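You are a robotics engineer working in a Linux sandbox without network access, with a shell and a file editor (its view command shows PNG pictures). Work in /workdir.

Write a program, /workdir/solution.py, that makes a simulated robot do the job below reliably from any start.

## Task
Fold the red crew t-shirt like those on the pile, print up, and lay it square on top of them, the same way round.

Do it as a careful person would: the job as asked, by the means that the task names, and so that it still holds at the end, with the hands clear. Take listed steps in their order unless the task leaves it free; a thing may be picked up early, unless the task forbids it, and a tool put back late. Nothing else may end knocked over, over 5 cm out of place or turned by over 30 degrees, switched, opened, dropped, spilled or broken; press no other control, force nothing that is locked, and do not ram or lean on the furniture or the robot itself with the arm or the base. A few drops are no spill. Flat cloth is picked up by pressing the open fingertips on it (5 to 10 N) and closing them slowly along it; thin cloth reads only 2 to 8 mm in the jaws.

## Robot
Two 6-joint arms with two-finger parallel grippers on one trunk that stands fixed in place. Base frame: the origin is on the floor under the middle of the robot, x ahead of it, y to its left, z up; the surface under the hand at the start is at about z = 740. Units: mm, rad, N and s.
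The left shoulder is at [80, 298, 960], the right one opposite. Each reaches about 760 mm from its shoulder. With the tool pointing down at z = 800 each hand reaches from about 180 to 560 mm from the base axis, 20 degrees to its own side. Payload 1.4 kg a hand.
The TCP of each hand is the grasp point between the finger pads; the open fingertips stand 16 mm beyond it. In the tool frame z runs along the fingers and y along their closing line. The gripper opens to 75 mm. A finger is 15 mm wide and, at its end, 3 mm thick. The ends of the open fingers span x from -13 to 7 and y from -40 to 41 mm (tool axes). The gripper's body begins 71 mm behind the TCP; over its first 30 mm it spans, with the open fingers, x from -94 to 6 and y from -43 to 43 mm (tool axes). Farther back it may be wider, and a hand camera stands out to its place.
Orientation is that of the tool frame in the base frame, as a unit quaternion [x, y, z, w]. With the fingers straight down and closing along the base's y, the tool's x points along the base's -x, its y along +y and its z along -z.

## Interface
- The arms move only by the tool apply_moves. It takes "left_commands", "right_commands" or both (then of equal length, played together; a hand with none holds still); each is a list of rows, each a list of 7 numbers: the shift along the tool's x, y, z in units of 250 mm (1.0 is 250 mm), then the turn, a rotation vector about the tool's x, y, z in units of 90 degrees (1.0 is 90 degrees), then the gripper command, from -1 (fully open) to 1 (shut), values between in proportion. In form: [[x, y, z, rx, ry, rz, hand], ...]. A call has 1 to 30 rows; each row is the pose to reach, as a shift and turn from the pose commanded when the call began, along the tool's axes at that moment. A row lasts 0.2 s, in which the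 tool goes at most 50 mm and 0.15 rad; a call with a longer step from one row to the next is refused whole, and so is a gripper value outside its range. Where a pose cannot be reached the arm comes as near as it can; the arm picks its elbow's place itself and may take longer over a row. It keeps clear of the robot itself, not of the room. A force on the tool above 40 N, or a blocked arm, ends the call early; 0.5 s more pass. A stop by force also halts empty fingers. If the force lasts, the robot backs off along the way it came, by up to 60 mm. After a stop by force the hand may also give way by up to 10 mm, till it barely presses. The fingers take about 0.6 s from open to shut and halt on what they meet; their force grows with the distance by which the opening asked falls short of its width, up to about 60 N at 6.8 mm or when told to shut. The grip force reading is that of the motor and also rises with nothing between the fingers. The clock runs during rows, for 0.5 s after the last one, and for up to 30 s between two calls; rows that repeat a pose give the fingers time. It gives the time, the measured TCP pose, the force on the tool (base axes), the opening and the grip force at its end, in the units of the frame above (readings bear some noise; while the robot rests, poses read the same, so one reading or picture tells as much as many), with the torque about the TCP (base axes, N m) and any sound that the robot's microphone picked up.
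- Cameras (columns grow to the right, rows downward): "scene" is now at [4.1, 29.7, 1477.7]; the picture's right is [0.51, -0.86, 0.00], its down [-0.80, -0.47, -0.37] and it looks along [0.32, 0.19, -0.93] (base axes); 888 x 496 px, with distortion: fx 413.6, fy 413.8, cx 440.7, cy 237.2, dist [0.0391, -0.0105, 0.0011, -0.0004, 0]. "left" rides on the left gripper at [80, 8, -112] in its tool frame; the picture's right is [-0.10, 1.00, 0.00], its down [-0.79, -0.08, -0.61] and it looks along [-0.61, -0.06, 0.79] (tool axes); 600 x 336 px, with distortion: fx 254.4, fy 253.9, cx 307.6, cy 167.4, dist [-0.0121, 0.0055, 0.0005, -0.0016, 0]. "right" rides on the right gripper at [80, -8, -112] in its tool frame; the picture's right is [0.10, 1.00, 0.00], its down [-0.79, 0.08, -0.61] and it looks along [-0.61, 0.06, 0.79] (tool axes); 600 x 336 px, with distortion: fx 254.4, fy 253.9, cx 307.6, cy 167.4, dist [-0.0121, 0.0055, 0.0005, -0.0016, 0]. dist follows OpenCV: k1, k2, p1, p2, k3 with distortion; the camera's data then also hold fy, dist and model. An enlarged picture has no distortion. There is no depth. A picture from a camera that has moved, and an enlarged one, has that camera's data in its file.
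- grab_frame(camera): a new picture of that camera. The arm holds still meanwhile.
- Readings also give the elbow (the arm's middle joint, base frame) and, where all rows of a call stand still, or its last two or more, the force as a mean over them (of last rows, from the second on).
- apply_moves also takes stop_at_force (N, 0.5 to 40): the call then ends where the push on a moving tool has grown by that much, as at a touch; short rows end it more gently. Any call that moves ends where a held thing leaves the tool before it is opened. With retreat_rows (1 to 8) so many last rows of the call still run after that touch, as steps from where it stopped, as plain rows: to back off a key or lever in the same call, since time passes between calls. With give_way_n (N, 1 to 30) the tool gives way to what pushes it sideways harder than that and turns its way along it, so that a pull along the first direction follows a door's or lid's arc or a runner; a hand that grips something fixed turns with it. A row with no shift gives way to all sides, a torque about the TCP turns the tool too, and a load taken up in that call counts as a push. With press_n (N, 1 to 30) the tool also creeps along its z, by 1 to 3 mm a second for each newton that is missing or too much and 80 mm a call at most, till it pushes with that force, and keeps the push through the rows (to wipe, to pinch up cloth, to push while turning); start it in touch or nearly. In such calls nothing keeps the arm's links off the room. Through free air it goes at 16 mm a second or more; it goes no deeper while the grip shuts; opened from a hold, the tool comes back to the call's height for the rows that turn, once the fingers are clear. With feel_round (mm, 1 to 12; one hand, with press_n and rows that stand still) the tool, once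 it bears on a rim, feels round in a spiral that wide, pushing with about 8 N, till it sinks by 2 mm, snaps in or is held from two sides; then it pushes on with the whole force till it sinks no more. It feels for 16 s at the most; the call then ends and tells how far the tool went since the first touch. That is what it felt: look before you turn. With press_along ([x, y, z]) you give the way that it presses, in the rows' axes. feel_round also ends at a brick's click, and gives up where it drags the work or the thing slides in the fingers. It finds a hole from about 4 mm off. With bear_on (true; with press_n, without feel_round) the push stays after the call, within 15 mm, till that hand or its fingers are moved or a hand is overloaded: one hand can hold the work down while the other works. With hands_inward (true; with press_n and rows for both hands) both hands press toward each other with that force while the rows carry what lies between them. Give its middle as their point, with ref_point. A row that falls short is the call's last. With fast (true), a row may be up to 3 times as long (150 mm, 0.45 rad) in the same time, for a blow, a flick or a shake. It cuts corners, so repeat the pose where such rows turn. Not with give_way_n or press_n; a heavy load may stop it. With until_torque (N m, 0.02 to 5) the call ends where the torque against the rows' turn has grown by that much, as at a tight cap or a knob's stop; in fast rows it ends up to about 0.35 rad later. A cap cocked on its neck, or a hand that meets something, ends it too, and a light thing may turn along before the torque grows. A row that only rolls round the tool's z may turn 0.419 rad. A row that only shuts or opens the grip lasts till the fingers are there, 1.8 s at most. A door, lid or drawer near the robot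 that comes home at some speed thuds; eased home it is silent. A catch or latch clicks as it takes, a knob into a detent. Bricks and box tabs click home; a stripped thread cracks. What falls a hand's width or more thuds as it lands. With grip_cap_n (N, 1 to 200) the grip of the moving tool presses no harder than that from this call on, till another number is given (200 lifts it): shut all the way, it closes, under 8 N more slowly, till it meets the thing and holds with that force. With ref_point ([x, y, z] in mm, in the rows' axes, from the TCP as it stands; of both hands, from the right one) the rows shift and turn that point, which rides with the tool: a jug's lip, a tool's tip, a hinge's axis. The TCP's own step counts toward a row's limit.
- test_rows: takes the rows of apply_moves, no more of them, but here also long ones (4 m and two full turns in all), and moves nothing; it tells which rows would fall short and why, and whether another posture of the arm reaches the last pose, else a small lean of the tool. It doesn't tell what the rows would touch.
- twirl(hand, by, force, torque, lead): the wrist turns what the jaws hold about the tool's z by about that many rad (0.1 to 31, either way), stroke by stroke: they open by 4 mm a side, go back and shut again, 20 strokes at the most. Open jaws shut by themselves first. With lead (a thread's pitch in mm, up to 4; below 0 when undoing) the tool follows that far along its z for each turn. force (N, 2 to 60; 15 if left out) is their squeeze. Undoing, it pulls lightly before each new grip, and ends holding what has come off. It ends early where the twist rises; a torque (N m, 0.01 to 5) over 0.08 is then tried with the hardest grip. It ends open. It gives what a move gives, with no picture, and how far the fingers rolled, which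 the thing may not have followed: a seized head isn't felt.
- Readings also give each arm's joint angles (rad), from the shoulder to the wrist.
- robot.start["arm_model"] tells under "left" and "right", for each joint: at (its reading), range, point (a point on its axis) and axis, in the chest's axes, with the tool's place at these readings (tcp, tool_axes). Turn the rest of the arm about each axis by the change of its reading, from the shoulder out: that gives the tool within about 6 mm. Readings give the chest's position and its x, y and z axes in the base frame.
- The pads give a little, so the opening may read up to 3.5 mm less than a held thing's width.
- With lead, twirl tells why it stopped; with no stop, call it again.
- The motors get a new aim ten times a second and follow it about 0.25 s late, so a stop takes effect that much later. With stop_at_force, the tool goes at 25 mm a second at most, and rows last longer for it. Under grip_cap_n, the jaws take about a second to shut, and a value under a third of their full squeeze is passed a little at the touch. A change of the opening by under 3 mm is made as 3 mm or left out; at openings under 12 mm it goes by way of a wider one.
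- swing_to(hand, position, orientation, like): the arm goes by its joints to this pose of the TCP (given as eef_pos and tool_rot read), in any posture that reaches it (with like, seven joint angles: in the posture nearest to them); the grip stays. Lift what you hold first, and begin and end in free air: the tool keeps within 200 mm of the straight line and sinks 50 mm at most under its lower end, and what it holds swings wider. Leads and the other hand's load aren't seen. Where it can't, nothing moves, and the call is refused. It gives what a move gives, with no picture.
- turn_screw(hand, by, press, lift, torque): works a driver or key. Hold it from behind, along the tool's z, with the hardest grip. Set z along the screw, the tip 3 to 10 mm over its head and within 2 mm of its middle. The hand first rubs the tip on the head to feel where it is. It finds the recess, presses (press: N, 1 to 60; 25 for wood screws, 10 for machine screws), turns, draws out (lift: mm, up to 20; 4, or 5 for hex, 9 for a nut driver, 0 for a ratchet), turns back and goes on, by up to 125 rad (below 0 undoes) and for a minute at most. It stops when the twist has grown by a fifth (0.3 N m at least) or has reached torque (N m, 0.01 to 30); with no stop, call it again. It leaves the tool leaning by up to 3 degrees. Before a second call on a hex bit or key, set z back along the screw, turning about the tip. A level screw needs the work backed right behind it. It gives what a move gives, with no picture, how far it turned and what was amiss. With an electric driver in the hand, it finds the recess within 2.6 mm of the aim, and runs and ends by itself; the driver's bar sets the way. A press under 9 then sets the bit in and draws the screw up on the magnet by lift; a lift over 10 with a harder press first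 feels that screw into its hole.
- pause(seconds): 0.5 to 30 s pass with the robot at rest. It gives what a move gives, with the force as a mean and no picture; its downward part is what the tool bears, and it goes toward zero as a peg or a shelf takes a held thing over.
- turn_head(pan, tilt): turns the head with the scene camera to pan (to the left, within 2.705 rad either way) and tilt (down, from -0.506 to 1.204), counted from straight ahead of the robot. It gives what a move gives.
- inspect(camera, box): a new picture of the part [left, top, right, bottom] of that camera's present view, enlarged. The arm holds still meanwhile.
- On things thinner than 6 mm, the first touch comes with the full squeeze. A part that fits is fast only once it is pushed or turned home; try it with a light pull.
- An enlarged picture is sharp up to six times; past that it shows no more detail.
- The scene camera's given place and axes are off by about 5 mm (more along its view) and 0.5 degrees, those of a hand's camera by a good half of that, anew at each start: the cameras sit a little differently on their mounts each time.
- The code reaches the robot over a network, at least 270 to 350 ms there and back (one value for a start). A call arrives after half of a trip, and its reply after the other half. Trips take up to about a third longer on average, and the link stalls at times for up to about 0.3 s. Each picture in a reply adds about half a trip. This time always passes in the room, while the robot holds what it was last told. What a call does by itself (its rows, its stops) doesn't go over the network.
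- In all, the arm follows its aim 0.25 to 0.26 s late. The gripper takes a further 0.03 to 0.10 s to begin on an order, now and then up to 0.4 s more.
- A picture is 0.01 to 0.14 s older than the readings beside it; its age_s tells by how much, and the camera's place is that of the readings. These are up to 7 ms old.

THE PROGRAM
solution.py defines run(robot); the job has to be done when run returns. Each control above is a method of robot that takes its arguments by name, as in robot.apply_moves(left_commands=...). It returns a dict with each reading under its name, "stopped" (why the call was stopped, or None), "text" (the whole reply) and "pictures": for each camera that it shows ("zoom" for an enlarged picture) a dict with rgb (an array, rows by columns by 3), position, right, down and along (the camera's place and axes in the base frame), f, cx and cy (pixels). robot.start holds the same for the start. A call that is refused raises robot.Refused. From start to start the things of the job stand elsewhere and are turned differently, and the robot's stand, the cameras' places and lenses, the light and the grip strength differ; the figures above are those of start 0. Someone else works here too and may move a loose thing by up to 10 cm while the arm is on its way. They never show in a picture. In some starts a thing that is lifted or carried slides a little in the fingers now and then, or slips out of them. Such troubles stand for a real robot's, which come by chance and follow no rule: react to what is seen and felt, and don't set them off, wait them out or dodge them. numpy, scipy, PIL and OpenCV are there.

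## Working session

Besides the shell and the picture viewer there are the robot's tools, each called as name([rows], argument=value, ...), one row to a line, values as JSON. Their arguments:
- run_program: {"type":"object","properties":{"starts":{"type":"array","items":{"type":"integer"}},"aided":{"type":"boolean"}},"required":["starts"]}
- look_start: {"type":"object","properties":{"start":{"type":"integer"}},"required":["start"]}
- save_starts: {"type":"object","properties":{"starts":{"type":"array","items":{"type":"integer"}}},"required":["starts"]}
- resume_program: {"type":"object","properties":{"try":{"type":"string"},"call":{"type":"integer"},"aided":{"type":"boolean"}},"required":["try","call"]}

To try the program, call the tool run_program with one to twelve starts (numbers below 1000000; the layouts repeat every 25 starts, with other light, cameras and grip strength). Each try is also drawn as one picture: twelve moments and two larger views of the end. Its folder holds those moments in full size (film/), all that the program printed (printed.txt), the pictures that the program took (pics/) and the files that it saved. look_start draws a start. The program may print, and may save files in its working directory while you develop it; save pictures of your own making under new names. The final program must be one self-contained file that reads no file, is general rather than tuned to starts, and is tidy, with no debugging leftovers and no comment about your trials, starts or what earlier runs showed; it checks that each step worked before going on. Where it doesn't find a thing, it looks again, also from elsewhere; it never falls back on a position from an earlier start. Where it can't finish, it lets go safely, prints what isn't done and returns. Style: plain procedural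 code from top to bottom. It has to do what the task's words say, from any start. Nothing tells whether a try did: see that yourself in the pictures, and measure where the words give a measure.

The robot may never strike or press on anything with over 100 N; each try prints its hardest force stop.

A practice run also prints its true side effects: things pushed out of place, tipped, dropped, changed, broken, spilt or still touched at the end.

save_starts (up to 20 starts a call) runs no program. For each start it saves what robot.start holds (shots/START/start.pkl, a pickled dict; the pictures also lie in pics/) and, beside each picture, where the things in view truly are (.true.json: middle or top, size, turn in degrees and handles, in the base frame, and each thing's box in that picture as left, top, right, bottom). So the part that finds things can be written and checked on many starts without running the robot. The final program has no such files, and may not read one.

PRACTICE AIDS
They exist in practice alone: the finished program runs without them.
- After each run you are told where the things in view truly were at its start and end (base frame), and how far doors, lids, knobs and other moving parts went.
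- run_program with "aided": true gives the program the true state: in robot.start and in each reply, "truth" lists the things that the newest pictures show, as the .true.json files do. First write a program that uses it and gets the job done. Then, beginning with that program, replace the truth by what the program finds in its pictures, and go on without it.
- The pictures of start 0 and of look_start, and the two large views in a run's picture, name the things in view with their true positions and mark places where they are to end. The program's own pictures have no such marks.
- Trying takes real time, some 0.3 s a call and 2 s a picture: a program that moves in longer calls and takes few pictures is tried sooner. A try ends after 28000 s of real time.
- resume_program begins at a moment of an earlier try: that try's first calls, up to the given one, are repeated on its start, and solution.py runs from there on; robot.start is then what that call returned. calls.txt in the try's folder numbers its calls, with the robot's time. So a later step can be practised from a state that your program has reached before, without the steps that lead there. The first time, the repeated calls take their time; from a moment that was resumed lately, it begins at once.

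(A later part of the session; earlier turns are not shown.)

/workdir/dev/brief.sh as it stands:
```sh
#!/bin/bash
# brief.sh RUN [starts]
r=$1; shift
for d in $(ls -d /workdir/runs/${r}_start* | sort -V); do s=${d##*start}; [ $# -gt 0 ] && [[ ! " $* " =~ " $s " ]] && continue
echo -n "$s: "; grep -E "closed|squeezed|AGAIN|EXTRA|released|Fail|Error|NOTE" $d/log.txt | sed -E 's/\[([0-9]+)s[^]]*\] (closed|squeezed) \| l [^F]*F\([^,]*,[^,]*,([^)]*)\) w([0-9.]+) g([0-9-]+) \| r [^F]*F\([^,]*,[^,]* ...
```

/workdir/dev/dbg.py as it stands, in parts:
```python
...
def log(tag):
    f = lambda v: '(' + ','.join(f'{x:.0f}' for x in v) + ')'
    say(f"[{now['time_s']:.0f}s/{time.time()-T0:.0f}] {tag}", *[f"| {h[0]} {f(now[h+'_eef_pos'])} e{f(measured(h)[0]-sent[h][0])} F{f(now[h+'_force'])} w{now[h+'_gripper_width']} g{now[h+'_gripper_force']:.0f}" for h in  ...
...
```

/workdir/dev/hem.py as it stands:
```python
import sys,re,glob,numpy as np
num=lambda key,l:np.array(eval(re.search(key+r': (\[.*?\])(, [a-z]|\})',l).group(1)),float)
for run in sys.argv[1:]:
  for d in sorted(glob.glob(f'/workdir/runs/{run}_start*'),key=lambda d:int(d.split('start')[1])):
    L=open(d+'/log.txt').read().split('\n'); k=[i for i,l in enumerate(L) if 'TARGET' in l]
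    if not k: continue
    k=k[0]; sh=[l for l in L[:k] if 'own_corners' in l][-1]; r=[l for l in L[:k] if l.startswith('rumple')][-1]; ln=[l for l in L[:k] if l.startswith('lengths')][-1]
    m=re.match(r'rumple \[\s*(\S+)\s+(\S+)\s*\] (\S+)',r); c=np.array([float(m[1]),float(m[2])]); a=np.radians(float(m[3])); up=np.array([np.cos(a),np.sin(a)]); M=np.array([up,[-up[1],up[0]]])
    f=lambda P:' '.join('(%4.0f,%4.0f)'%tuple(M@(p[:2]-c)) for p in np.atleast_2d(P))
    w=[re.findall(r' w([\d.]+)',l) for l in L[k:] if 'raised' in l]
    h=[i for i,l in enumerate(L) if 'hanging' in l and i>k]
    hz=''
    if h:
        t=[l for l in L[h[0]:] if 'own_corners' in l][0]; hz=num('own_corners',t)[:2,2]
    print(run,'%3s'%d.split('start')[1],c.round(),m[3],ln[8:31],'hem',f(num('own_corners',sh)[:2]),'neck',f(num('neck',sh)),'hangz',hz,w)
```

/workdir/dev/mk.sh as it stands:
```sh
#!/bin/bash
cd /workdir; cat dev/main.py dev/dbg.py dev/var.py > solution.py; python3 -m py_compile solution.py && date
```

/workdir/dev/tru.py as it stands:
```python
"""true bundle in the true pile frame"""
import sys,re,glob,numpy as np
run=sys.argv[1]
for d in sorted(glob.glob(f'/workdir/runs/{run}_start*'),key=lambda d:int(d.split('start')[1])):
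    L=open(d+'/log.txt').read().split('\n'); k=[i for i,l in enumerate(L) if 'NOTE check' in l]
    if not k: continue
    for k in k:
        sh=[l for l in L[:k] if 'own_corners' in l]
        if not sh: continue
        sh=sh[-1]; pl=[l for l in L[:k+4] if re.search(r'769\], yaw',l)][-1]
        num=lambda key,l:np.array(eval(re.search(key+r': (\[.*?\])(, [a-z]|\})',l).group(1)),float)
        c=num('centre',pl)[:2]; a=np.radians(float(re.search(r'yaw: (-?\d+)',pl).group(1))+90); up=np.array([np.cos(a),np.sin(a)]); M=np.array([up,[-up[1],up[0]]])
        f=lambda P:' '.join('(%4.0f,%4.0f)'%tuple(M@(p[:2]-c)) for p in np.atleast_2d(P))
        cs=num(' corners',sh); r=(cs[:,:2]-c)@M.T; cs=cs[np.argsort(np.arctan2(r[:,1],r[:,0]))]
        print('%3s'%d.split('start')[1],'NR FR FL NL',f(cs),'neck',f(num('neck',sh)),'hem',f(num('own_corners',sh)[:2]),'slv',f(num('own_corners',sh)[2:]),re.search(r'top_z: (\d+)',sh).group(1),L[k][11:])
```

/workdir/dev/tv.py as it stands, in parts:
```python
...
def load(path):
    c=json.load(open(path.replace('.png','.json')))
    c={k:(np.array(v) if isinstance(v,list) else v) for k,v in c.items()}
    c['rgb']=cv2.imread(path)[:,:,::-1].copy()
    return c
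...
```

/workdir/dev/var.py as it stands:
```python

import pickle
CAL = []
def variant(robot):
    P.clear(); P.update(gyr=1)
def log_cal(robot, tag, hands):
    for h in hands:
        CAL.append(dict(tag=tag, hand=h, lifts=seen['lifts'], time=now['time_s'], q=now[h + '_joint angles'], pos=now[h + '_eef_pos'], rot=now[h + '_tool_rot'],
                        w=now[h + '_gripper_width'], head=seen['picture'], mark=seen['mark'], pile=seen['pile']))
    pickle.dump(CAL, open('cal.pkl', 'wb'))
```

View /workdir/runs/018_start14/film.png

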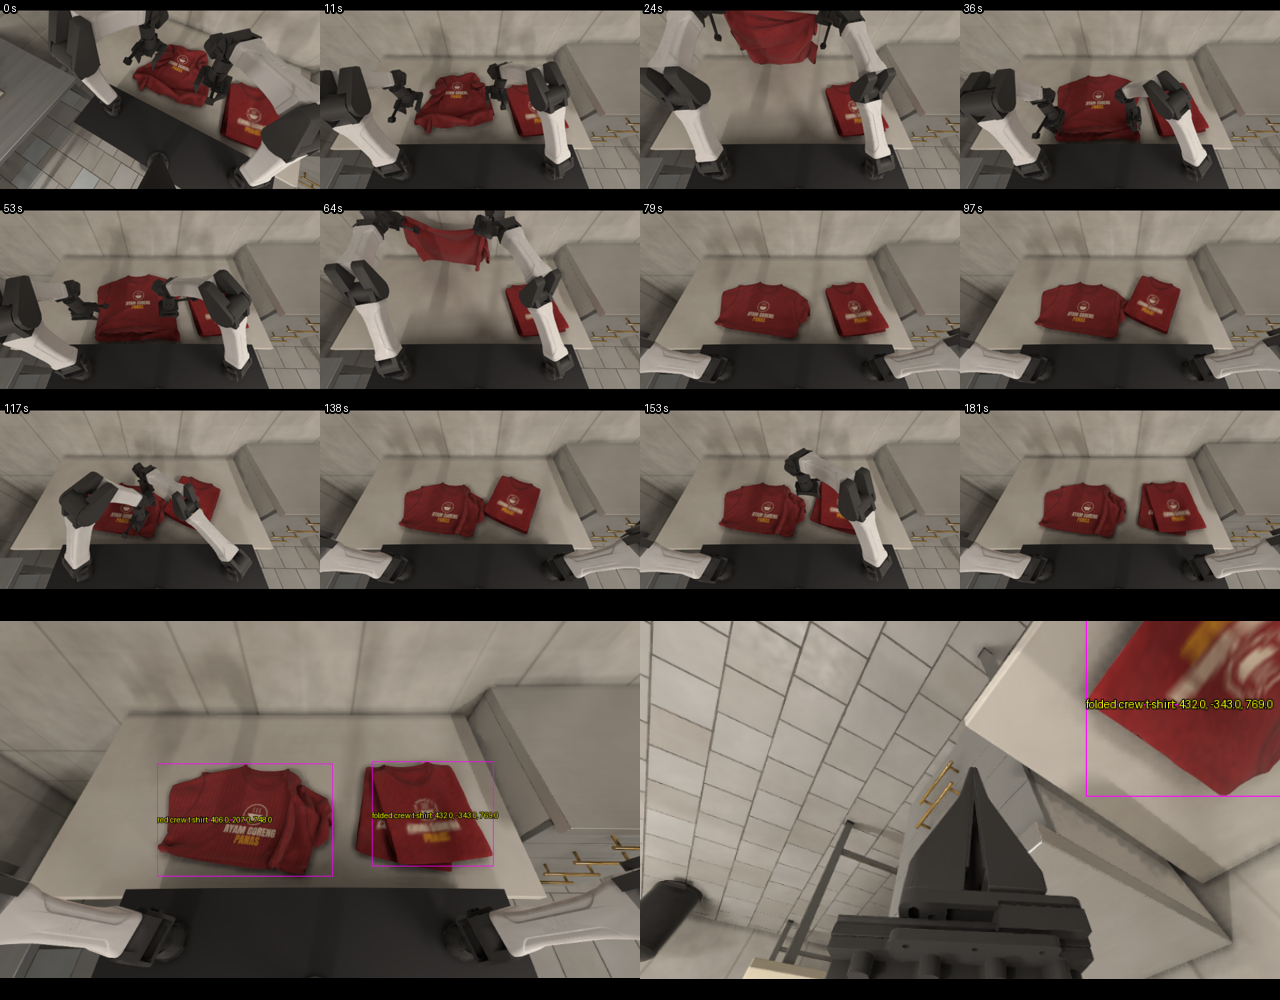

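```bash
cd /workdir; cat > /tmp/z.py <<'E'
import re,glob,numpy as np,pickle
from scipy.spatial.transform import Rotation as Rot
np.set_printoptions(linewidth=200,formatter={'float':lambda v:'%6.1f'%v})
res=pickle.load(open('/tmp/cal_res.pkl','rb'))
for h in ('left','right'):
  A=[]
  for s in res:
    C=[c for c in res[s] if c['hand']==h]; hv=[c for c in C if c['tag']=='hover']; t0=hv[0]['time']; row=[s]
    for sel in (lambda c:True, lambda c:c['time']>t0+35):
        c=[c for c in hv if sel(c)][0]; q1=c['q'][0]*(-1 if h=='left' else 1); row+=[np.degrees(c['e'][3:])@[-np.sin(q1),np.cos(q1),0],c['dt'][2]]
        for tag in('touched','closed'):
            c=[c for c in C if sel(c) and c['tag']==tag][0]; row+=[(c['pos']+Rot.from_quat(c['rot']).apply([-3,0,16]))[2]-740]
    A.append(row)
  A=np.array(A); print(h,'start | pitch dz touched closed | pitch dz touched closed'); print(A[np.argsort(A[:,1]+A[:,5])])
E
python3 /tmp/z.py; for d in runs/01[578]_start*; do echo -n "${d#runs/} "; python3 - $d <<'E'
import sys,re,numpy as np
L=open(sys.argv[1]+'/log.txt').read().split('\n'); o=[]
for a,b in zip(L,L[1:]):
    m=[re.search(r'centre: \[(\S+), (\S+), (\d+)\], yaw: (-?\d+)',l) for l in (a,b)]
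    if all(m) and m[0][3]!=m[1][3]:
        v=sorted([[float(x) for x in k.groups()] for k in m],key=lambda v:v[2]); d=np.subtract(v[1],v[0]); t=np.radians(v[1][3]+90)
        r='(%d,%d,%d)'%(round(d[0]*np.cos(t)+d[1]*np.sin(t)),round(-d[0]*np.sin(t)+d[1]*np.cos(t)),d[3])
        if not o or o[-1]!=r: o.append(r)
print(*o)
E
done
```

```text
left start | pitch dz touched closed | pitch dz touched closed
[[   2.0   -2.2    0.9    1.7    1.0   -4.9  -11.2    5.8    5.3]
 [  17.0   -3.2    3.3    1.1   -0.1   -3.7    1.0    6.8    6.1]
 [  16.0   -3.0    0.4    1.7   -0.4   -3.5    5.7    5.5    4.8]
 [   0.0   -1.6    0.2   -0.2   -1.4   -2.3   -0.7    5.3    4.5]
 [  14.0   -0.2    0.6    0.3   -0.2   -2.6    3.2    5.2    4.6]
 [  11.0   -0.3    0.7    1.6    0.3   -1.9   -5.4    5.6    4.4]
 [   5.0   -1.1   -2.1    0.6   -0.9   -0.2   -0.2    4.8    3.7]
 [   9.0    0.6   -0.6    2.1    1.2   -0.6   -4.3    5.8    4.8]
 [   7.0    0.2   -0.3    2.1    1.7    0.6    4.0    4.8    3.8]
 [   1.0    1.2   -2.9    3.0    2.3    1.4   -2.2    3.6    2.3]
 [  12.0    1.8   -2.4    3.0    1.0    1.2   -6.9    3.7    2.9]
 [  18.0    1.9   -2.0    3.4    2.2    2.4   -4.7    3.1    2.3]]
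right start | pitch dz touched closed | pitch dz touched closed
[[  18.0   -3.2    2.2    2.2    1.2   -2.2   -4.7    5.0    4.1]
 [   1.0   -2.7   -1.4    3.0    2.2   -0.7   -0.1    7.7    6.9]
 [   7.0   -1.5    1.3    1.5    1.0   -1.5   -3.2    8.1    6.3]
 [  12.0   -2.2    2.9    3.2    2.6    0.1    0.5    7.4    5.3]
 [   9.0   -0.6   -0.5    3.2    2.5   -0.1    0.6    8.9    7.9]
 [   2.0    0.1    1.1    3.6    2.8   -0.6   -6.2   10.2   10.7]
 [  11.0   -0.5   -1.8    3.1    3.0    1.4   -0.2   10.3    9.7]
 [   0.0    2.0   -2.5    4.9    4.2    0.7  -11.2   13.7   13.3]
 [  17.0    0.2   -5.3    2.9    2.3    2.7   -5.5   10.8    9.2]
 [   5.0    1.0   -7.1    1.3    0.2    3.6   -7.1   13.6   12.5]
 [  16.0    2.3   -2.5    2.0    1.4    2.8   -4.5   15.2   14.6]
 [  14.0    5.0   -6.2    1.3   -1.7    8.7  -16.5   17.0   15.4]]
015_start0 (-4,-12,3) (5,1,-1) (6,0,-1)
015_start11 (-4,3,2) (6,6,-2)
015_start12 (-4,2,3) (2,4,0)
015_start13 (-5,1,3) (8,7,-1) (-1,5,1)
015_start14 (-4,-11,2) (6,3,-1) (-1,-27,7)
015_start15 (-4,-13,2) (8,4,-1) (1,-4,0)
015_start16 (-5,-12,2) (7,5,-2) (-1,-1,0)
015_start17 (-5,-2,2) (1,7,0)
015_start18 (-4,-9,2) (2,5,-1) (-2,0,0)
015_start5 (-3,-9,3) (9,6,-2) (1,0,0)
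015_start6 (-5,0,2) (9,8,0) (-2,10,1)
015_start7 (-5,1,2) (2,5,1) (-2,0,1) (-3,2,1)
017_start0 (-4,-12,3) (5,-1,-1) (-3,6,1)
017_start1 (-5,-4,3) (2,6,-1) (-1,-3,2)
017_start11 (-4,3,2) (5,5,-1) (1,0,1)
017_start12 (-4,2,3) (3,4,0) (-2,0,1)
017_start14 (-4,-11,2) (7,2,-1) (1,-15,6) (-7,-31,11)
017_start16 (-5,-12,2) (7,5,-2) (-1,6,0) (-3,3,1)
017_start17 (-5,-2,2) (1,6,0) (0,-10,3)
017_start18 (-4,-9,2) (2,5,-2) (-1,-2,2) (-2,-9,2) (-2,-7,2)
017_start2 (-2,-7,3) (5,-2,0) (-2,4,-1)
017_start5 (-3,-9,3) (9,7,-2) (1,-1,3) (0,-6,2) (-1,-5,3)
017_start7 (-5,1,2) (1,7,1) (-3,2,2) (-6,12,1)
017_start9 (-6,-1,3) (6,2,-1) (2,-8,3)
018_start10 (-4,-12,3) (4,0,-1) (-2,8,0)
018_start13 (-5,1,3) (9,8,-1) (4,-2,2) (-2,11,2)
018_start14 (-4,-11,2) (7,1,0) (1,-35,11)
018_start16 (-5,-12,2) (8,5,-1) (4,-15,5)
018_start18 (-4,-9,2) (3,8,-1) (-3,8,1)
018_start19 (-2,-7,3) (9,7,-1) (-1,9,1) (1,-3,1)
018_start3 (-1,-2,2) (10,8,-2) (0,9,1) (-1,4,0) (-11,4,2) (-12,5,1)
018_start4 (-6,-5,3) (8,2,-1) (1,3,1)
018_start5 (-3,-9,3) (10,8,-2) (3,-15,4) (1,-12,4)
018_start6 (-5,0,2) (11,10,0) (5,-6,3) (3,1,2)
018_start7 (-5,1,2) (3,8,1) (-2,1,2) (-6,11,3)
018_start8 (-5,3,3) (2,9,1) (2,-7,4) (-4,7,4)
```

```bash
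cd /workdir; sed -i "s/P.clear(); P.update(gyr=1)/P.clear(); P.update(gyr=1, b={14: 68, 16: 60, 5: 60, 19: 68, 18: 60, 3: 68}.get(which(robot), (60, 68)[int(robot.start['pictures']['scene']['f']) % 2])); say('NOTE b', P['b'])/" dev/var.py; bash dev/mk.sh; for p in 0.12 0 -0.07; do echo PITCH $p; PI=$p python3 dev/t8.py 11 7 2>&1 | grep -E "reach|Not|Err|====|left.*-42" | cut -c1-150; done
```

```text
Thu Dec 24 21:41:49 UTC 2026
PITCH 0.12
===== 11
pinch left [280.  58.] -42 -42 12
pinch left [280.  58.] -42 -42 12
===== 7
Not done: the shirt or the pile is not in view
PITCH 0
===== 11
pinch left [280.  58.] -42 -42 12
pinch left [280.  58.] -42 -42 12
===== 7
Not done: the shirt or the pile is not in view
PITCH -0.07
===== 11
pinch left [280.  58.] -42 -42 12
pinch left [280.  58.] -42 -42 12
===== 7
Not done: the shirt or the pile is not in view
```

run_program(starts=[14,16,5,19,18,3,26,27,34,37,40,42], aided=true)

```text
start 14: the program ran to its end; ended at 209 s after 83 calls; force stops 0; side effects: none; picture: runs/020_start14/film.png
truly, at the start (base frame, mm): red crew t-shirt middle [471.0, 136.0, 757.0], its own corners (two of the hem, then the upper outer ends) [[247.0, 280.0, 742.0], [333.0, -87.0, 742.0], [576.0, -51.0, 766.0], [505.0, 316.0, 753.0]], the middle of its top edge [648.0, 140.0, 742.0], 45% lying open; folded crew t-shirt middle [422.0, -346.0, 769.0], turned -80.0 degrees; folded crew t-shirt middle [424.0, -334.0, 749.0], turned -82.0 degrees
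truly, at the end (base frame, mm): red crew t-shirt middle [407.0, -358.0, 790.0], its own corners (two of the hem, then the upper outer ends) [[530.0, -323.0, 785.0], [498.0, -395.0, 785.0], [463.0, -296.0, 789.0], [464.0, -425.0, 780.0]], the middle of its top edge [586.0, -320.0, 781.0], 28% lying open; folded crew t-shirt middle [432.0, -353.0, 769.0], turned -84.0 degrees; folded crew t-shirt middle [433.0, -346.0, 749.0], turned -87.0 degrees

start 16: the program ran to its end; ended at 207 s after 83 calls; force stops 0; side effects: none; picture: runs/020_start16/film.png
truly, at the start (base frame, mm): red crew t-shirt middle [448.0, 99.0, 757.0], its own corners (two of the hem, then the upper outer ends) [[206.0, 208.0, 742.0], [346.0, -142.0, 742.0], [581.0, -70.0, 766.0], [456.0, 282.0, 753.0]], the middle of its top edge [623.0, 130.0, 742.0], 45% lying open; folded crew t-shirt middle [462.0, -394.0, 769.0], turned -82.0 degrees; folded crew t-shirt middle [465.0, -381.0, 749.0], turned -84.0 degrees
truly, at the end (base frame, mm): red crew t-shirt middle [453.0, -393.0, 791.0], its own corners (two of the hem, then the upper outer ends) [[597.0, -329.0, 781.0], [540.0, -425.0, 791.0], [487.0, -330.0, 789.0], [539.0, -448.0, 780.0]], the middle of its top edge [637.0, -369.0, 781.0], 28% lying open

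start 5: the program ran to its end; ended at 224 s after 92 calls; force stops 0; side effects: none; picture: runs/020_start5/film.png
truly, at the start (base frame, mm): red crew t-shirt middle [476.0, 36.0, 757.0], its own corners (two of the hem, then the upper outer ends) [[243.0, 166.0, 742.0], [352.0, -195.0, 742.0], [592.0, -145.0, 766.0], [499.0, 217.0, 753.0]], the middle of its top edge [652.0, 51.0, 742.0], 46% lying open; folded crew t-shirt middle [424.0, -433.0, 769.0], turned -77.0 degrees; folded crew t-shirt middle [425.0, -424.0, 749.0], turned -80.0 degrees
truly, at the end (base frame, mm): red crew t-shirt middle [392.0, -430.0, 791.0], its own corners (two of the hem, then the upper outer ends) [[535.0, -344.0, 781.0], [474.0, -426.0, 789.0], [408.0, -368.0, 796.0], [471.0, -477.0, 780.0]], the middle of its top edge [570.0, -389.0, 781.0], 28% lying open; folded crew t-shirt middle [414.0, -423.0, 769.0], turned -78.0 degrees; folded crew t-shirt middle [427.0, -422.0, 749.0], turned -80.0 degrees

start 19: the program ran to its end; ended at 214 s after 92 calls; force stops 0; side effects: none; picture: runs/020_start19/film.png
truly, at the start (base frame, mm): red crew t-shirt middle [443.0, 2.0, 757.0], its own corners (two of the hem, then the upper outer ends) [[200.0, 110.0, 742.0], [341.0, -239.0, 742.0], [576.0, -167.0, 766.0], [450.0, 185.0, 753.0]], the middle of its top edge [618.0, 33.0, 742.0], 45% lying open; folded crew t-shirt middle [381.0, -511.0, 769.0], turned -75.0 degrees
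truly, at the end (base frame, mm): red crew t-shirt middle [350.0, -519.0, 790.0], its own corners (two of the hem, then the upper outer ends) [[479.0, -402.0, 781.0], [448.0, -512.0, 781.0], [358.0, -464.0, 787.0], [439.0, -543.0, 780.0]], the middle of its top edge [532.0, -475.0, 781.0], 29% lying open; folded crew t-shirt middle [369.0, -498.0, 769.0], turned -77.0 degrees; folded crew t-shirt middle [385.0, -498.0, 749.0], turned -81.0 degrees

start 18: the program ran to its end; ended at 207 s after 83 calls; force stops 1, the hardest at 40 N; side effects: none; picture: runs/020_start18/film.png
truly, at the start (base frame, mm): red crew t-shirt middle [436.0, 8.0, 757.0], its own corners (two of the hem, then the upper outer ends) [[201.0, 133.0, 742.0], [317.0, -226.0, 742.0], [556.0, -170.0, 766.0], [456.0, 190.0, 753.0]], the middle of its top edge [612.0, 26.0, 742.0], 45% lying open; folded crew t-shirt middle [506.0, -504.0, 769.0], turned -85.0 degrees; folded crew t-shirt middle [509.0, -495.0, 749.0], turned -87.0 degrees
truly, at the end (base frame, mm): red crew t-shirt middle [493.0, -525.0, 792.0], its own corners (two of the hem, then the upper outer ends) [[629.0, -450.0, 784.0], [589.0, -578.0, 797.0], [522.0, -473.0, 789.0], [563.0, -544.0, 780.0]], the middle of its top edge [675.0, -470.0, 781.0], 28% lying open
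Not done: the shirt lies folded on the pile, but stands out beyond it

start 3: the program ran to its end; ended at 207 s after 84 calls; force stops 0; side effects: none; picture: runs/020_start3/film.png
truly, at the start (base frame, mm): red crew t-shirt middle [444.0, 7.0, 757.0], its own corners (two of the hem, then the upper outer ends) [[208.0, 130.0, 742.0], [327.0, -228.0, 742.0], [566.0, -170.0, 766.0], [463.0, 189.0, 753.0]], the middle of its top edge [620.0, 27.0, 742.0], 45% lying open; folded crew t-shirt middle [393.0, -484.0, 769.0], turned -72.0 degrees; folded crew t-shirt middle [393.0, -482.0, 749.0], turned -74.0 degrees
truly, at the end (base frame, mm): red crew t-shirt middle [391.0, -495.0, 791.0], its own corners (two of the hem, then the upper outer ends) [[513.0, -471.0, 781.0], [509.0, -565.0, 797.0], [436.0, -428.0, 789.0], [451.0, -564.0, 780.0]], the middle of its top edge [567.0, -443.0, 781.0], 27% lying open; folded crew t-shirt middle [419.0, -472.0, 769.0], turned -80.0 degrees; folded crew t-shirt middle [418.0, -462.0, 749.0], turned -82.0 degrees

start 26: the program ran to its end; ended at 216 s after 89 calls; force stops 0; side effects: none; picture: runs/020_start26/film.png
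truly, at the start (base frame, mm): red crew t-shirt middle [481.0, 16.0, 757.0], its own corners (two of the hem, then the upper outer ends) [[251.0, 149.0, 742.0], [354.0, -213.0, 742.0], [595.0, -166.0, 766.0], [508.0, 197.0, 753.0]], the middle of its top edge [658.0, 28.0, 742.0], 45% lying open; folded crew t-shirt middle [527.0, -475.0, 769.0], turned -89.0 degrees; folded crew t-shirt middle [532.0, -471.0, 749.0], turned -92.0 degrees
truly, at the end (base frame, mm): red crew t-shirt middle [611.0, -483.0, 809.0], its own corners (two of the hem, then the upper outer ends) [[728.0, -481.0, 747.0], [639.0, -522.0, 826.0], [626.0, -448.0, 840.0], [672.0, -571.0, 785.0]], the middle of its top edge [693.0, -453.0, 812.0], 14% lying open
Not done: the shirt lies folded on the pile, but stands out beyond it

start 27: the program ran to its end; ended at 205 s after 83 calls; force stops 0; side effects: none; picture: runs/020_start27/film.png
truly, at the start (base frame, mm): red crew t-shirt middle [415.0, 130.0, 757.0], its own corners (two of the hem, then the upper outer ends) [[194.0, 278.0, 742.0], [274.0, -91.0, 742.0], [517.0, -59.0, 766.0], [453.0, 309.0, 753.0]], the middle of its top edge [592.0, 131.0, 742.0], 45% lying open; folded crew t-shirt middle [433.0, -337.0, 769.0], turned -75.0 degrees; folded crew t-shirt middle [433.0, -330.0, 749.0], turned -78.0 degrees
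truly, at the end (base frame, mm): red crew t-shirt middle [428.0, -356.0, 790.0], its own corners (two of the hem, then the upper outer ends) [[576.0, -276.0, 781.0], [521.0, -402.0, 795.0], [476.0, -300.0, 788.0], [508.0, -409.0, 780.0]], the middle of its top edge [616.0, -347.0, 781.0], 29% lying open

start 34: the program ran to its end; ended at 200 s after 85 calls; force stops 0; side effects: none; picture: runs/020_start34/film.png
truly, at the start (base frame, mm): red crew t-shirt middle [513.0, 157.0, 757.0], its own corners (two of the hem, then the upper outer ends) [[292.0, 305.0, 742.0], [372.0, -64.0, 742.0], [615.0, -32.0, 766.0], [551.0, 336.0, 753.0]], the middle of its top edge [690.0, 158.0, 742.0], 45% lying open; folded crew t-shirt middle [513.0, -342.0, 769.0], turned -91.0 degrees; folded crew t-shirt middle [519.0, -341.0, 749.0], turned -94.0 degrees
truly, at the end (base frame, mm): red crew t-shirt middle [492.0, -365.0, 791.0], its own corners (two of the hem, then the upper outer ends) [[648.0, -344.0, 781.0], [581.0, -408.0, 795.0], [532.0, -290.0, 791.0], [561.0, -430.0, 780.0]], the middle of its top edge [675.0, -347.0, 781.0], 25% lying open

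start 37: the program ran to its end; ended at 211 s after 85 calls; force stops 0; side effects: none; picture: runs/020_start37/film.png
truly, at the start (base frame, mm): red crew t-shirt middle [455.0, 108.0, 757.0], its own corners (two of the hem, then the upper outer ends) [[226.0, 244.0, 742.0], [326.0, -120.0, 742.0], [567.0, -75.0, 766.0], [483.0, 289.0, 753.0]], the middle of its top edge [632.0, 119.0, 742.0], 45% lying open; folded crew t-shirt middle [506.0, -410.0, 769.0], turned -96.0 degrees; folded crew t-shirt middle [510.0, -411.0, 749.0], turned -99.0 degrees
truly, at the end (base frame, mm): red crew t-shirt middle [482.0, -413.0, 792.0], its own corners (two of the hem, then the upper outer ends) [[619.0, -436.0, 781.0], [594.0, -457.0, 788.0], [549.0, -351.0, 788.0], [530.0, -509.0, 780.0]], the middle of its top edge [666.0, -393.0, 781.0], 24% lying open

start 40: the program ran to its end; ended at 205 s after 85 calls; force stops 0; side effects: none; picture: runs/020_start40/film.png
truly, at the start (base frame, mm): red crew t-shirt middle [429.0, 124.0, 757.0], its own corners (two of the hem, then the upper outer ends) [[177.0, 210.0, 742.0], [350.0, -125.0, 742.0], [577.0, -32.0, 766.0], [419.0, 307.0, 753.0]], the middle of its top edge [600.0, 171.0, 742.0], 45% lying open; folded crew t-shirt middle [426.0, -402.0, 769.0], turned -81.0 degrees; folded crew t-shirt middle [428.0, -389.0, 749.0], turned -83.0 degrees
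truly, at the end (base frame, mm): red crew t-shirt middle [426.0, -422.0, 791.0], its own corners (two of the hem, then the upper outer ends) [[577.0, -382.0, 781.0], [526.0, -451.0, 790.0], [472.0, -366.0, 794.0], [491.0, -502.0, 780.0]], the middle of its top edge [600.0, -392.0, 781.0], 26% lying open; folded crew t-shirt middle [448.0, -398.0, 769.0], turned -86.0 degrees; folded crew t-shirt middle [448.0, -397.0, 749.0], turned -86.0 degrees

start 42: the program ran to its end; ended at 205 s after 83 calls; force stops 0; side effects: none; picture: runs/020_start42/film.png
truly, at the start (base frame, mm): red crew t-shirt middle [437.0, 10.0, 757.0], its own corners (two of the hem, then the upper outer ends) [[220.0, 164.0, 742.0], [289.0, -207.0, 742.0], [534.0, -182.0, 766.0], [479.0, 188.0, 753.0]], the middle of its top edge [614.0, 6.0, 742.0], 45% lying open
truly, at the end (base frame, mm): red crew t-shirt middle [495.0, -482.0, 790.0], its own corners (two of the hem, then the upper outer ends) [[629.0, -430.0, 784.0], [591.0, -531.0, 790.0], [533.0, -433.0, 789.0], [574.0, -532.0, 780.0]], the middle of its top edge [688.0, -476.0, 781.0], 30% lying open
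```

```bash
cd /workdir; bash dev/brief.sh 020 | sed 's/NOTE //g; s/  */ /g; s/\[ /[/g; s/flaw //g; s/spread True//; s/\. / /g; s/\.\]/]/g'; python3 dev/tru.py 020; python3 dev/hem.py 020; python3 dev/fin.py 020
```

```text
3: b 68  @19 3.8(8N,g15) 8.7(6N,g30) | halve left [1 0 2] [-3.4 0.7 -1.1] 1 right [2 0 1] [-1.2 0.4 -0.5] 0 @56 2.8(8N,g50) 2.2(8N,g50) | slid [-18 -1] -5 left [-4 3 -2] [-2.2 -0.4 -2.5] 3 right [6 2 -5] [-1.4 2.1 -0.8] 3 @115 4.1(12N,g14) 5.2(10N,g34) | check [-8 1] 10 [174 -201 136 -147] slid [5 -11] -5 slid [20 -9] -8 
5: b 60  @16 4.0(6N,g56) 7.8(7N,g42) | halve left [1 1 -2] [-0.9 0.3 -3.5] 1 right [1 -4 -2] [2 1 -0.1] 2 @51 3.2(8N,g46) 3.2(7N,g56) | slid [-11 13] -1 left [3 2 -1] [1.9 -0.2 -5.2] 2 right [5 -0 -5] [2.2 2.3 -0.4] 1 @107 3.8(9N,g52) 4.5(6N,g56) | check [-5 0] 2 [182 -202 146 -148] slid [5 -12] -4 slid [27 -8] -8 slid [-11 -5] -2 
14: b 68  @18 4.0(9N,g48) 3.9(7N,g52) | halve left [1 3 1] [-0.6 1.4 1.1] 2 right [7 -5 -9] [3.7 2.6 0.6] 2 @52 2.9(10N,g43) 3.4(8N,g45) | slid [-12 16] -3 left [4 3 -3] [-1.4 0.4 2 ] 3 right [1 -3 -4] [6.4 1 -0.2] 1 @110 3.4(11N,g52) 6.1(9N,g43) | check [-6 7] 7 [182 -199 147 -145] slid [8 4] -10 slid [9 -20] -5 
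16: b 60  @18 2.9(8N,g54) 5.0(8N,g46) | halve left [2 3 1] [-3.2 0.5 -1.6] 1 right [8 -6 -1] [1.3 1 4.6] 3 @52 2.9(9N,g54) 3.2(8N,g54) | slid [-5 17] 0 left [-4 4 1] [-2.2 0.1 -2 ] 2 right [8 -4 -3] [2.7 1.7 3.7] 1 @108 3.2(8N,g54) 5.8(9N,g52) | check [2 -1] 2 [182 -199 142 -146] slid [3 -7] -4 slid [12 -3] -3 
18: b 60  @17 3.4(5N,g60) 6.8(8N,g46) | halve left [-1 -1 -2] [2 0.8 0.9] 0 right [4 -0 0] [-0.6 -0.5 1.5] 1 @56 3.0(8N,g50) 1.5(10N,g60) | slid [13 -41] -1 left [11 1 -6] [3.9 -0.7 0.4] 4 right [9 -2 -9] [-2 -0.8 2.1] 4 @112 3.0(7N,g61) 4.9(8N,g47) | check [4 -4] 2 [207 -199 152 -201] EXTRA stopped in row 20 (right hand): the force on the tool passed its limit at 40 N (the readings are from after the stop); the commanded pose is slid [-1 21] -10 slid [5 -19] 6 
19: b 68  @16 3.4(7N,g59) 7.0(8N,g44) | halve left [1 -3 -1] [0.4 1.7 3.2] 1 right [2 -1 0] [-0.6 0 -0.1] 1 @52 2.6(8N,g59) 2.9(10N,g59) | slid [-17 5] -3 left [8 -1 -1] [1.6 0.7 3 ] 1 right [6 3 -9] [-0.5 0.6 -0.6] 2 @106 4.2(13N,g54) 6.0(8N,g53) | check [2 -9] -1 [184 -203 146 -165] slid [6 -14] -2 slid [27 -10] -8 slid [-16 -5] -2 
26: b 68  @17 4.1(6N,g57) 6.6(9N,g47) | halve left [8 1 -5] [1.4 0.2 -2.1] 1 right [0 2 1] [-1.8 0.1 -1.6] 1 @56 3.5(8N,g49) 2.9(6N,g58) | slid [11 -13] 1 left [11 -4 -2] [4 -0.9 -2.5] 3 right [-0 6 -6] [-1.8 2 -2.4] 2 EXTRA None {'left hand out of reach, approached as far as the arm can': "row 4 (row 4: the arm would meet the robot's body; short by 3.0 mm and 0.0 EXTRA None {'left hand out of reach, approached as far as the arm can': "row 1 (row 1: the arm would meet the robot's body; short by 14.0 mm and 0 @112 0.8(1N,g0) 3.4(8N,g57) @120 0.8(-1N,g0) 4.9(16N,g58) | check [-25 -3] 0 [265 -199 138 -150] slid [0 17] 0 slid [2 22] 4 
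27: b 60  @18 3.1(9N,g59) 5.9(6N,g49) | halve left [4 2 4] [-0.9 0.5 -3.1] 5 right [1 -2 -0] [2.4 0.1 2.9] 1 @52 2.1(9N,g50) 3.8(10N,g51) | slid [-6 10] 1 left [4 2 2] [-1 0.4 -2.3] 2 right [1 6 -9] [1.1 0.6 2.4] 2 @108 3.8(9N,g59) 6.3(10N,g51) EXTRA None {'left hand out of reach, approached as far as the arm can': "row 10 (row 10: the arm would meet the robot's body; short by 0.0 mm and 0 | check [-2 -8] 1 [183 -200 140 -155] slid [5 -15] -2 slid [15 -13] -9 
34: b 68  @17 4.4(8N,g51) 8.5(8N,g39) | halve left [1 -0 -3] [1 0.5 2.4] 2 right [6 -1 -2] [-0.2 1 -0.1] 1 @53 3.0(9N,g51) 3.0(9N,g51) | slid [3 4] 3 left [11 -0 -6] [1.7 -1.1 3.5] 4 right [6 0 -6] [-0.4 1.6 0.2] 1 EXTRA None {'left hand out of reach, approached as far as the arm can': "row 2 (row 2: the arm would meet the robot's body; short by 3.0 mm and 0.0 @106 4.1(9N,g51) 6.3(9N,g48) | check [-2 -14] 1 [188 -197 134 -161] slid [-2 7] -4 slid [0 0] -1 
37: b 60  @20 4.4(7N,g18) 7.6(6N,g36) | halve left [2 -0 -3] [2.4 1.2 -0.8] 1 right [-2 0 5] [-1.7 -0.2 1.3] 0 @61 4.1(8N,g13) 3.2(7N,g50) | slid [7 -1] 3 left [10 3 -5] [3 1.5 -1.4] 3 right [-2 1 -5] [-1.9 -0.2 1 ] 1 EXTRA None {'left hand out of reach, approached as far as the arm can': "row 7 (row 7: the arm would meet the robot's body; short by 5.0 mm and 0.0 EXTRA None {'left hand out of reach, approached as far as the arm can': "row 1 (row 1: the arm would meet the robot's body; short by 17.0 mm and 0 @117 3.5(4N,g13) 6.2(14N,g18) | check [11 -6] 11 [183 -189 117 -160] slid [-9 13] -2 slid [-2 9] -1 
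40: b 60  @17 2.9(3N,g58) 8.8(8N,g41) | halve left [-0 -1 -2] [1.8 0.6 1 ] 1 right [2 -1 1] [-0.5 1.2 -1.2] 0 @56 3.1(8N,g58) 2.5(6N,g59) | slid [-10 9] -1 left [10 -2 -6] [3.2 -0.1 -0.3] 2 right [6 4 -7] [0.4 1.4 -1.1] 2 EXTRA None {'left hand out of reach, approached as far as the arm can': "row 5 (row 5: the arm would meet the robot's body; short by 6.0 mm and 0.0 EXTRA None {'left hand out of reach, approached as far as the arm can': "row 1 (row 1: the arm would meet the robot's body; short by 15.0 mm and 0 @109 2.3(1N,g58) 5.9(6N,g54) | check [-6 -7] 1 [176 -201 138 -158] slid [2 -10] -3 slid [19 -6] -5 
42: b 68  @16 3.0(8N,g59) 8.8(7N,g40) | halve left [3 4 6] [-2.6 -0.5 -0.3] 2 right [2 -1 1] [-1.1 0.9 -2.7] 3 @55 3.2(10N,g45) 3.0(8N,g59) | slid [12 -8] -1 left [3 -1 -4] [-2.1 -1.6 1 ] 4 right [5 2 -8] [0.2 1.6 -5 ] 2 @109 3.8(12N,g58) 6.7(6N,g48) | check [-4 -3] 4 [179 -196 148 -157] slid [-1 1] 1 slid [-8 -3] 0 
  3 NR FR FL NL (-178,-124) ( 137,-138) ( 136, 131) (-196, 103) neck ( 152,   9) hem (  94,  -8) (  72,-101) slv (  25,  47) (  17, -90) 817 [-8.  1.] 10 [ 174. -201.  136. -147.]
  5 NR FR FL NL (-162,-137) ( 135,-134) ( 149, 137) (-174, 124) neck ( 158,  -2) hem ( 135,  50) (  58, -17) slv (   7,  55) (  44, -66) 816 [-5.  0.] 2 [ 182. -202.  146. -148.]
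 14 NR FR FL NL (-171,-119) ( 145,-116) ( 138, 145) (-189, 123) neck ( 156,  20) hem (  99,  23) (  61, -46) slv (  36,  57) (  23, -72) 817 [-6.  7.] 7 [ 182. -199.  147. -145.]
 16 NR FR FL NL (-194,-112) ( 131,-134) ( 155, 127) (-174, 120) neck ( 160,  -1) hem ( 125,  43) (  57, -46) slv (  16,  56) (  53, -67) 814 [ 2. -1.] 2 [ 182. -199.  142. -146.]
 18 NR FR FL NL (-186,-153) ( 124,-127) ( 148, 106) (-159, 106) neck ( 161,  -1) hem ( 119,  26) (  56, -93) slv (  10,  22) (  36, -54) 822 [ 4. -4.] 2 [ 207. -199.  152. -201.]
 19 NR FR FL NL (-178,-155) ( 181, -91) ( 145, 141) (-163, 110) neck ( 162, -13) hem ( 130,  68) (  74, -32) slv (  -1,  36) (  60, -59) 828 [ 2. -9.] -1 [ 184. -203.  146. -165.]
 26 NR FR FL NL (  34,-132) ( 164,-114) ( 169,  99) ( -52,  41) neck ( 165,   2) hem ( 199, -27) ( 106, -64) slv (  99,  12) ( 134,-113) 876 [-25.  -3.] 0 [ 265. -199.  138. -150.]
 27 NR FR FL NL (-185,-134) ( 139,-140) ( 147, 137) (-174, 110) neck ( 165,  -7) hem ( 127,  65) (  70, -61) slv (  27,  42) (  56, -68) 816 [-2. -8.] 1 [ 183. -200.  140. -155.]
 34 NR FR FL NL (-182,-132) ( 149,-127) ( 149, 117) (-173,  98) neck ( 159,  -4) hem ( 132,   0) (  66, -66) slv (  16,  52) (  46, -88) 814 [ -2. -14.] 1 [ 188. -197.  134. -161.]
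 37 NR FR FL NL (-183,-112) ( 128,-123) ( 139, 130) (-199,  94) neck ( 150,  30) hem ( 108, -16) (  86, -40) slv (  30,  60) (  29, -99) 823 [11. -6.] 11 [ 183. -189.  117. -160.]
 40 NR FR FL NL (-176,-128) ( 132,-150) ( 142, 116) (-188,  96) neck ( 152,  -5) hem ( 130,   7) (  75, -58) slv (  27,  29) (  36,-107) 816 [-6. -7.] 1 [ 176. -201.  138. -158.]
 42 NR FR FL NL (-182,-140) ( 178, -83) ( 145, 141) (-190, 120) neck ( 158,  -3) hem ( 102,  43) (  64, -58) slv (   7,  41) (  46, -58) 819 [-4. -3.] 4 [ 179. -196.  148. -157.]
020   3 [442. 218.] -9 [170.0, 171.0, 176.0] u hem ( 102, 245) (  91,-159) neck ( 173,  -2) hangz [ 899. 1257.] [['4.1', '5.2']]
020   5 [437. 218.] -9 [172.0, 168.0, 165.0] u hem ( 133, 202) (  65,-218) neck ( 171,  -1) hangz [ 957. 1156.] [['3.8', '4.5']]
020  14 [436. 218.] -10 [168.0, 171.0, 175.0] u hem (  81, 232) ( 119,-201) neck ( 173,   2) hangz [ 926. 1197.] [['3.4', '6.1']]
020  16 [437. 217.] -9 [182.0, 182.0, 179.0] u hem (  81, 227) (  71,-220) neck ( 172,  -2) hangz [ 951. 1185.] [['3.2', '5.4']]
020  18 [448. 226.] -7 [193.0, 185.0, 176.0] u hem ( 116, 193) (  65,-179) neck ( 173,   6) hangz [ 951. 1220.] [['3.0', '4.9']]
020  19 [431. 224.] -8 [178.0, 179.0, 170.0] u hem ( 119, 189) (  74,-217) neck ( 173, -10) hangz [ 972. 1190.] [['3.9', '6.0']]
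020  26 [442. 218.] -9 [174.0, 177.0, 179.0] u hem (  92, 233) ( 100,-169) neck ( 173,  -1) hangz [ 909. 1202.] [['0.8', '3.4'], ['0.8', '4.9']]
020  27 [435. 218.] -10 [180.0, 178.0, 171.0] u hem ( 106, 217) (  55,-245) neck ( 174,  -2) hangz [ 967. 1178.] [['3.8', '6.3']]
020  34 [431. 224.] -9 [179.0, 176.0, 168.0] u hem ( 134, 214) (  80,-210) neck ( 173,  -0) hangz [ 932. 1166.] [['4.1', '6.3']]
020  37 [433. 215.] -8 [177.0, 172.0, 168.0] u hem ( 122, 222) (  79,-225) neck ( 173,   2) hangz [ 900. 1139.] [['3.5', '6.2']]
020  40 [438. 224.] -8 [172.0, 168.0, 165.0] u hem ( 140, 223) (  82,-231) neck ( 174,  -4) hangz [ 931. 1178.] [['2.3', '5.9']]
020  42 [438. 217.] -8 [179.0, 184.0, 188.0] u hem (  59, 218) (  60,-211) neck ( 173,  -2) hangz [ 951. 1213.] [['3.7', '6.6']]Traceback (most recent call last):
  File "/workdir/dev/fin.py", line 15, in <module>
    c0,up=S.find_pile(cs[k-2]); c=cs[min(k+int(os.environ.get('K',0)),len(cs)-1)]
    ^^^^^
TypeError: cannot unpack non-iterable NoneType object
```

View /tmp/a.png

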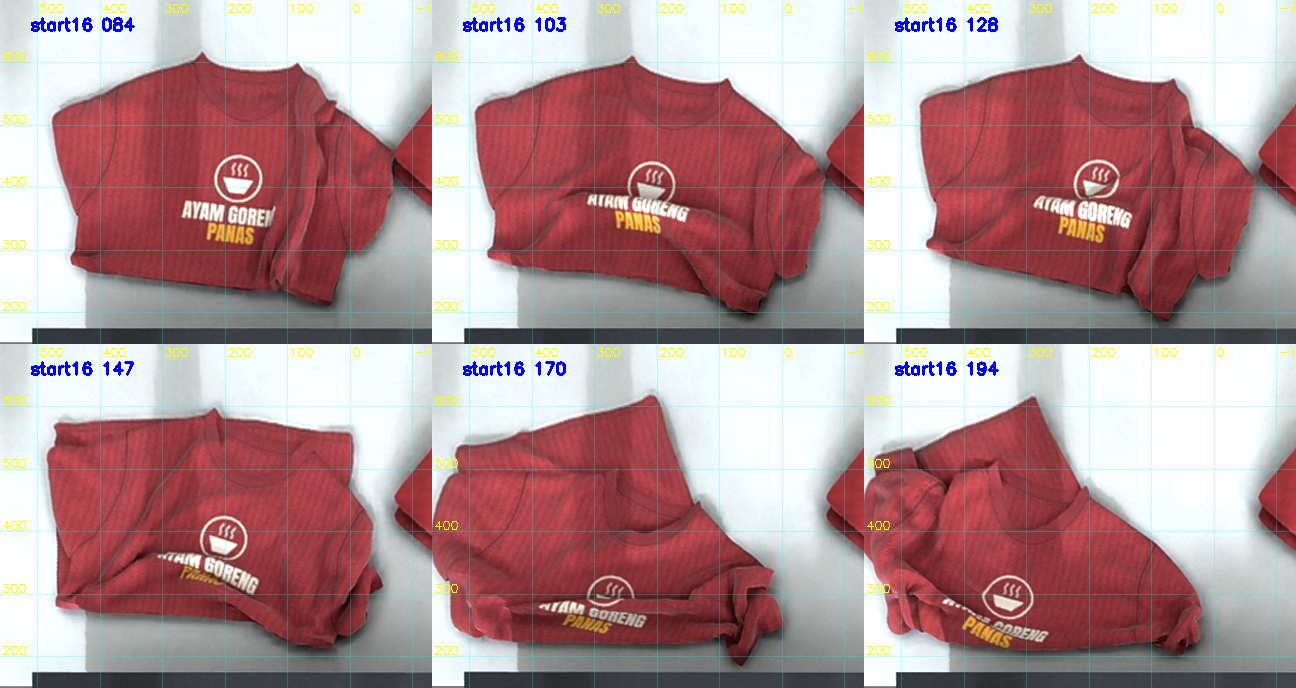

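```bash
cd /workdir && python3 dev/fin.py 020 3,5,14,16,18,19,27,34,37,40,42; ls; ls dev; wc -l dev/main.py
```

```text
__pycache__
dev
pics
runs
shots
solution.py
start0
brief.sh
cal.py
dbg.py
e1.py
e2.py
e3.py
e4.py
e5.py
e6.py
e7.py
e8.py
fake.py
fin.py
hem.py
jo.py
lib.py
lib0.py
lib3.py
lib5.py
lib6.py
lib7.py
main.py
main11.py
main12.py
main17.py
main18.py
mk.sh
mont.py
nth.py
relief.py
sc.py
t4.py
t5.py
t6.py
t8.py
t9.py
t_cal.py
t_kin.py
t_panel.py
t_vis.py
tops.py
tru.py
tv.py
var.py
855 dev/main.pyTraceback (most recent call last):
  File "/workdir/dev/fin.py", line 15, in <module>
    c0,up=S.find_pile(cs[k-2]); c=cs[min(k+int(os.environ.get('K',0)),len(cs)-1)]
    ^^^^^
TypeError: cannot unpack non-iterable NoneType object
```

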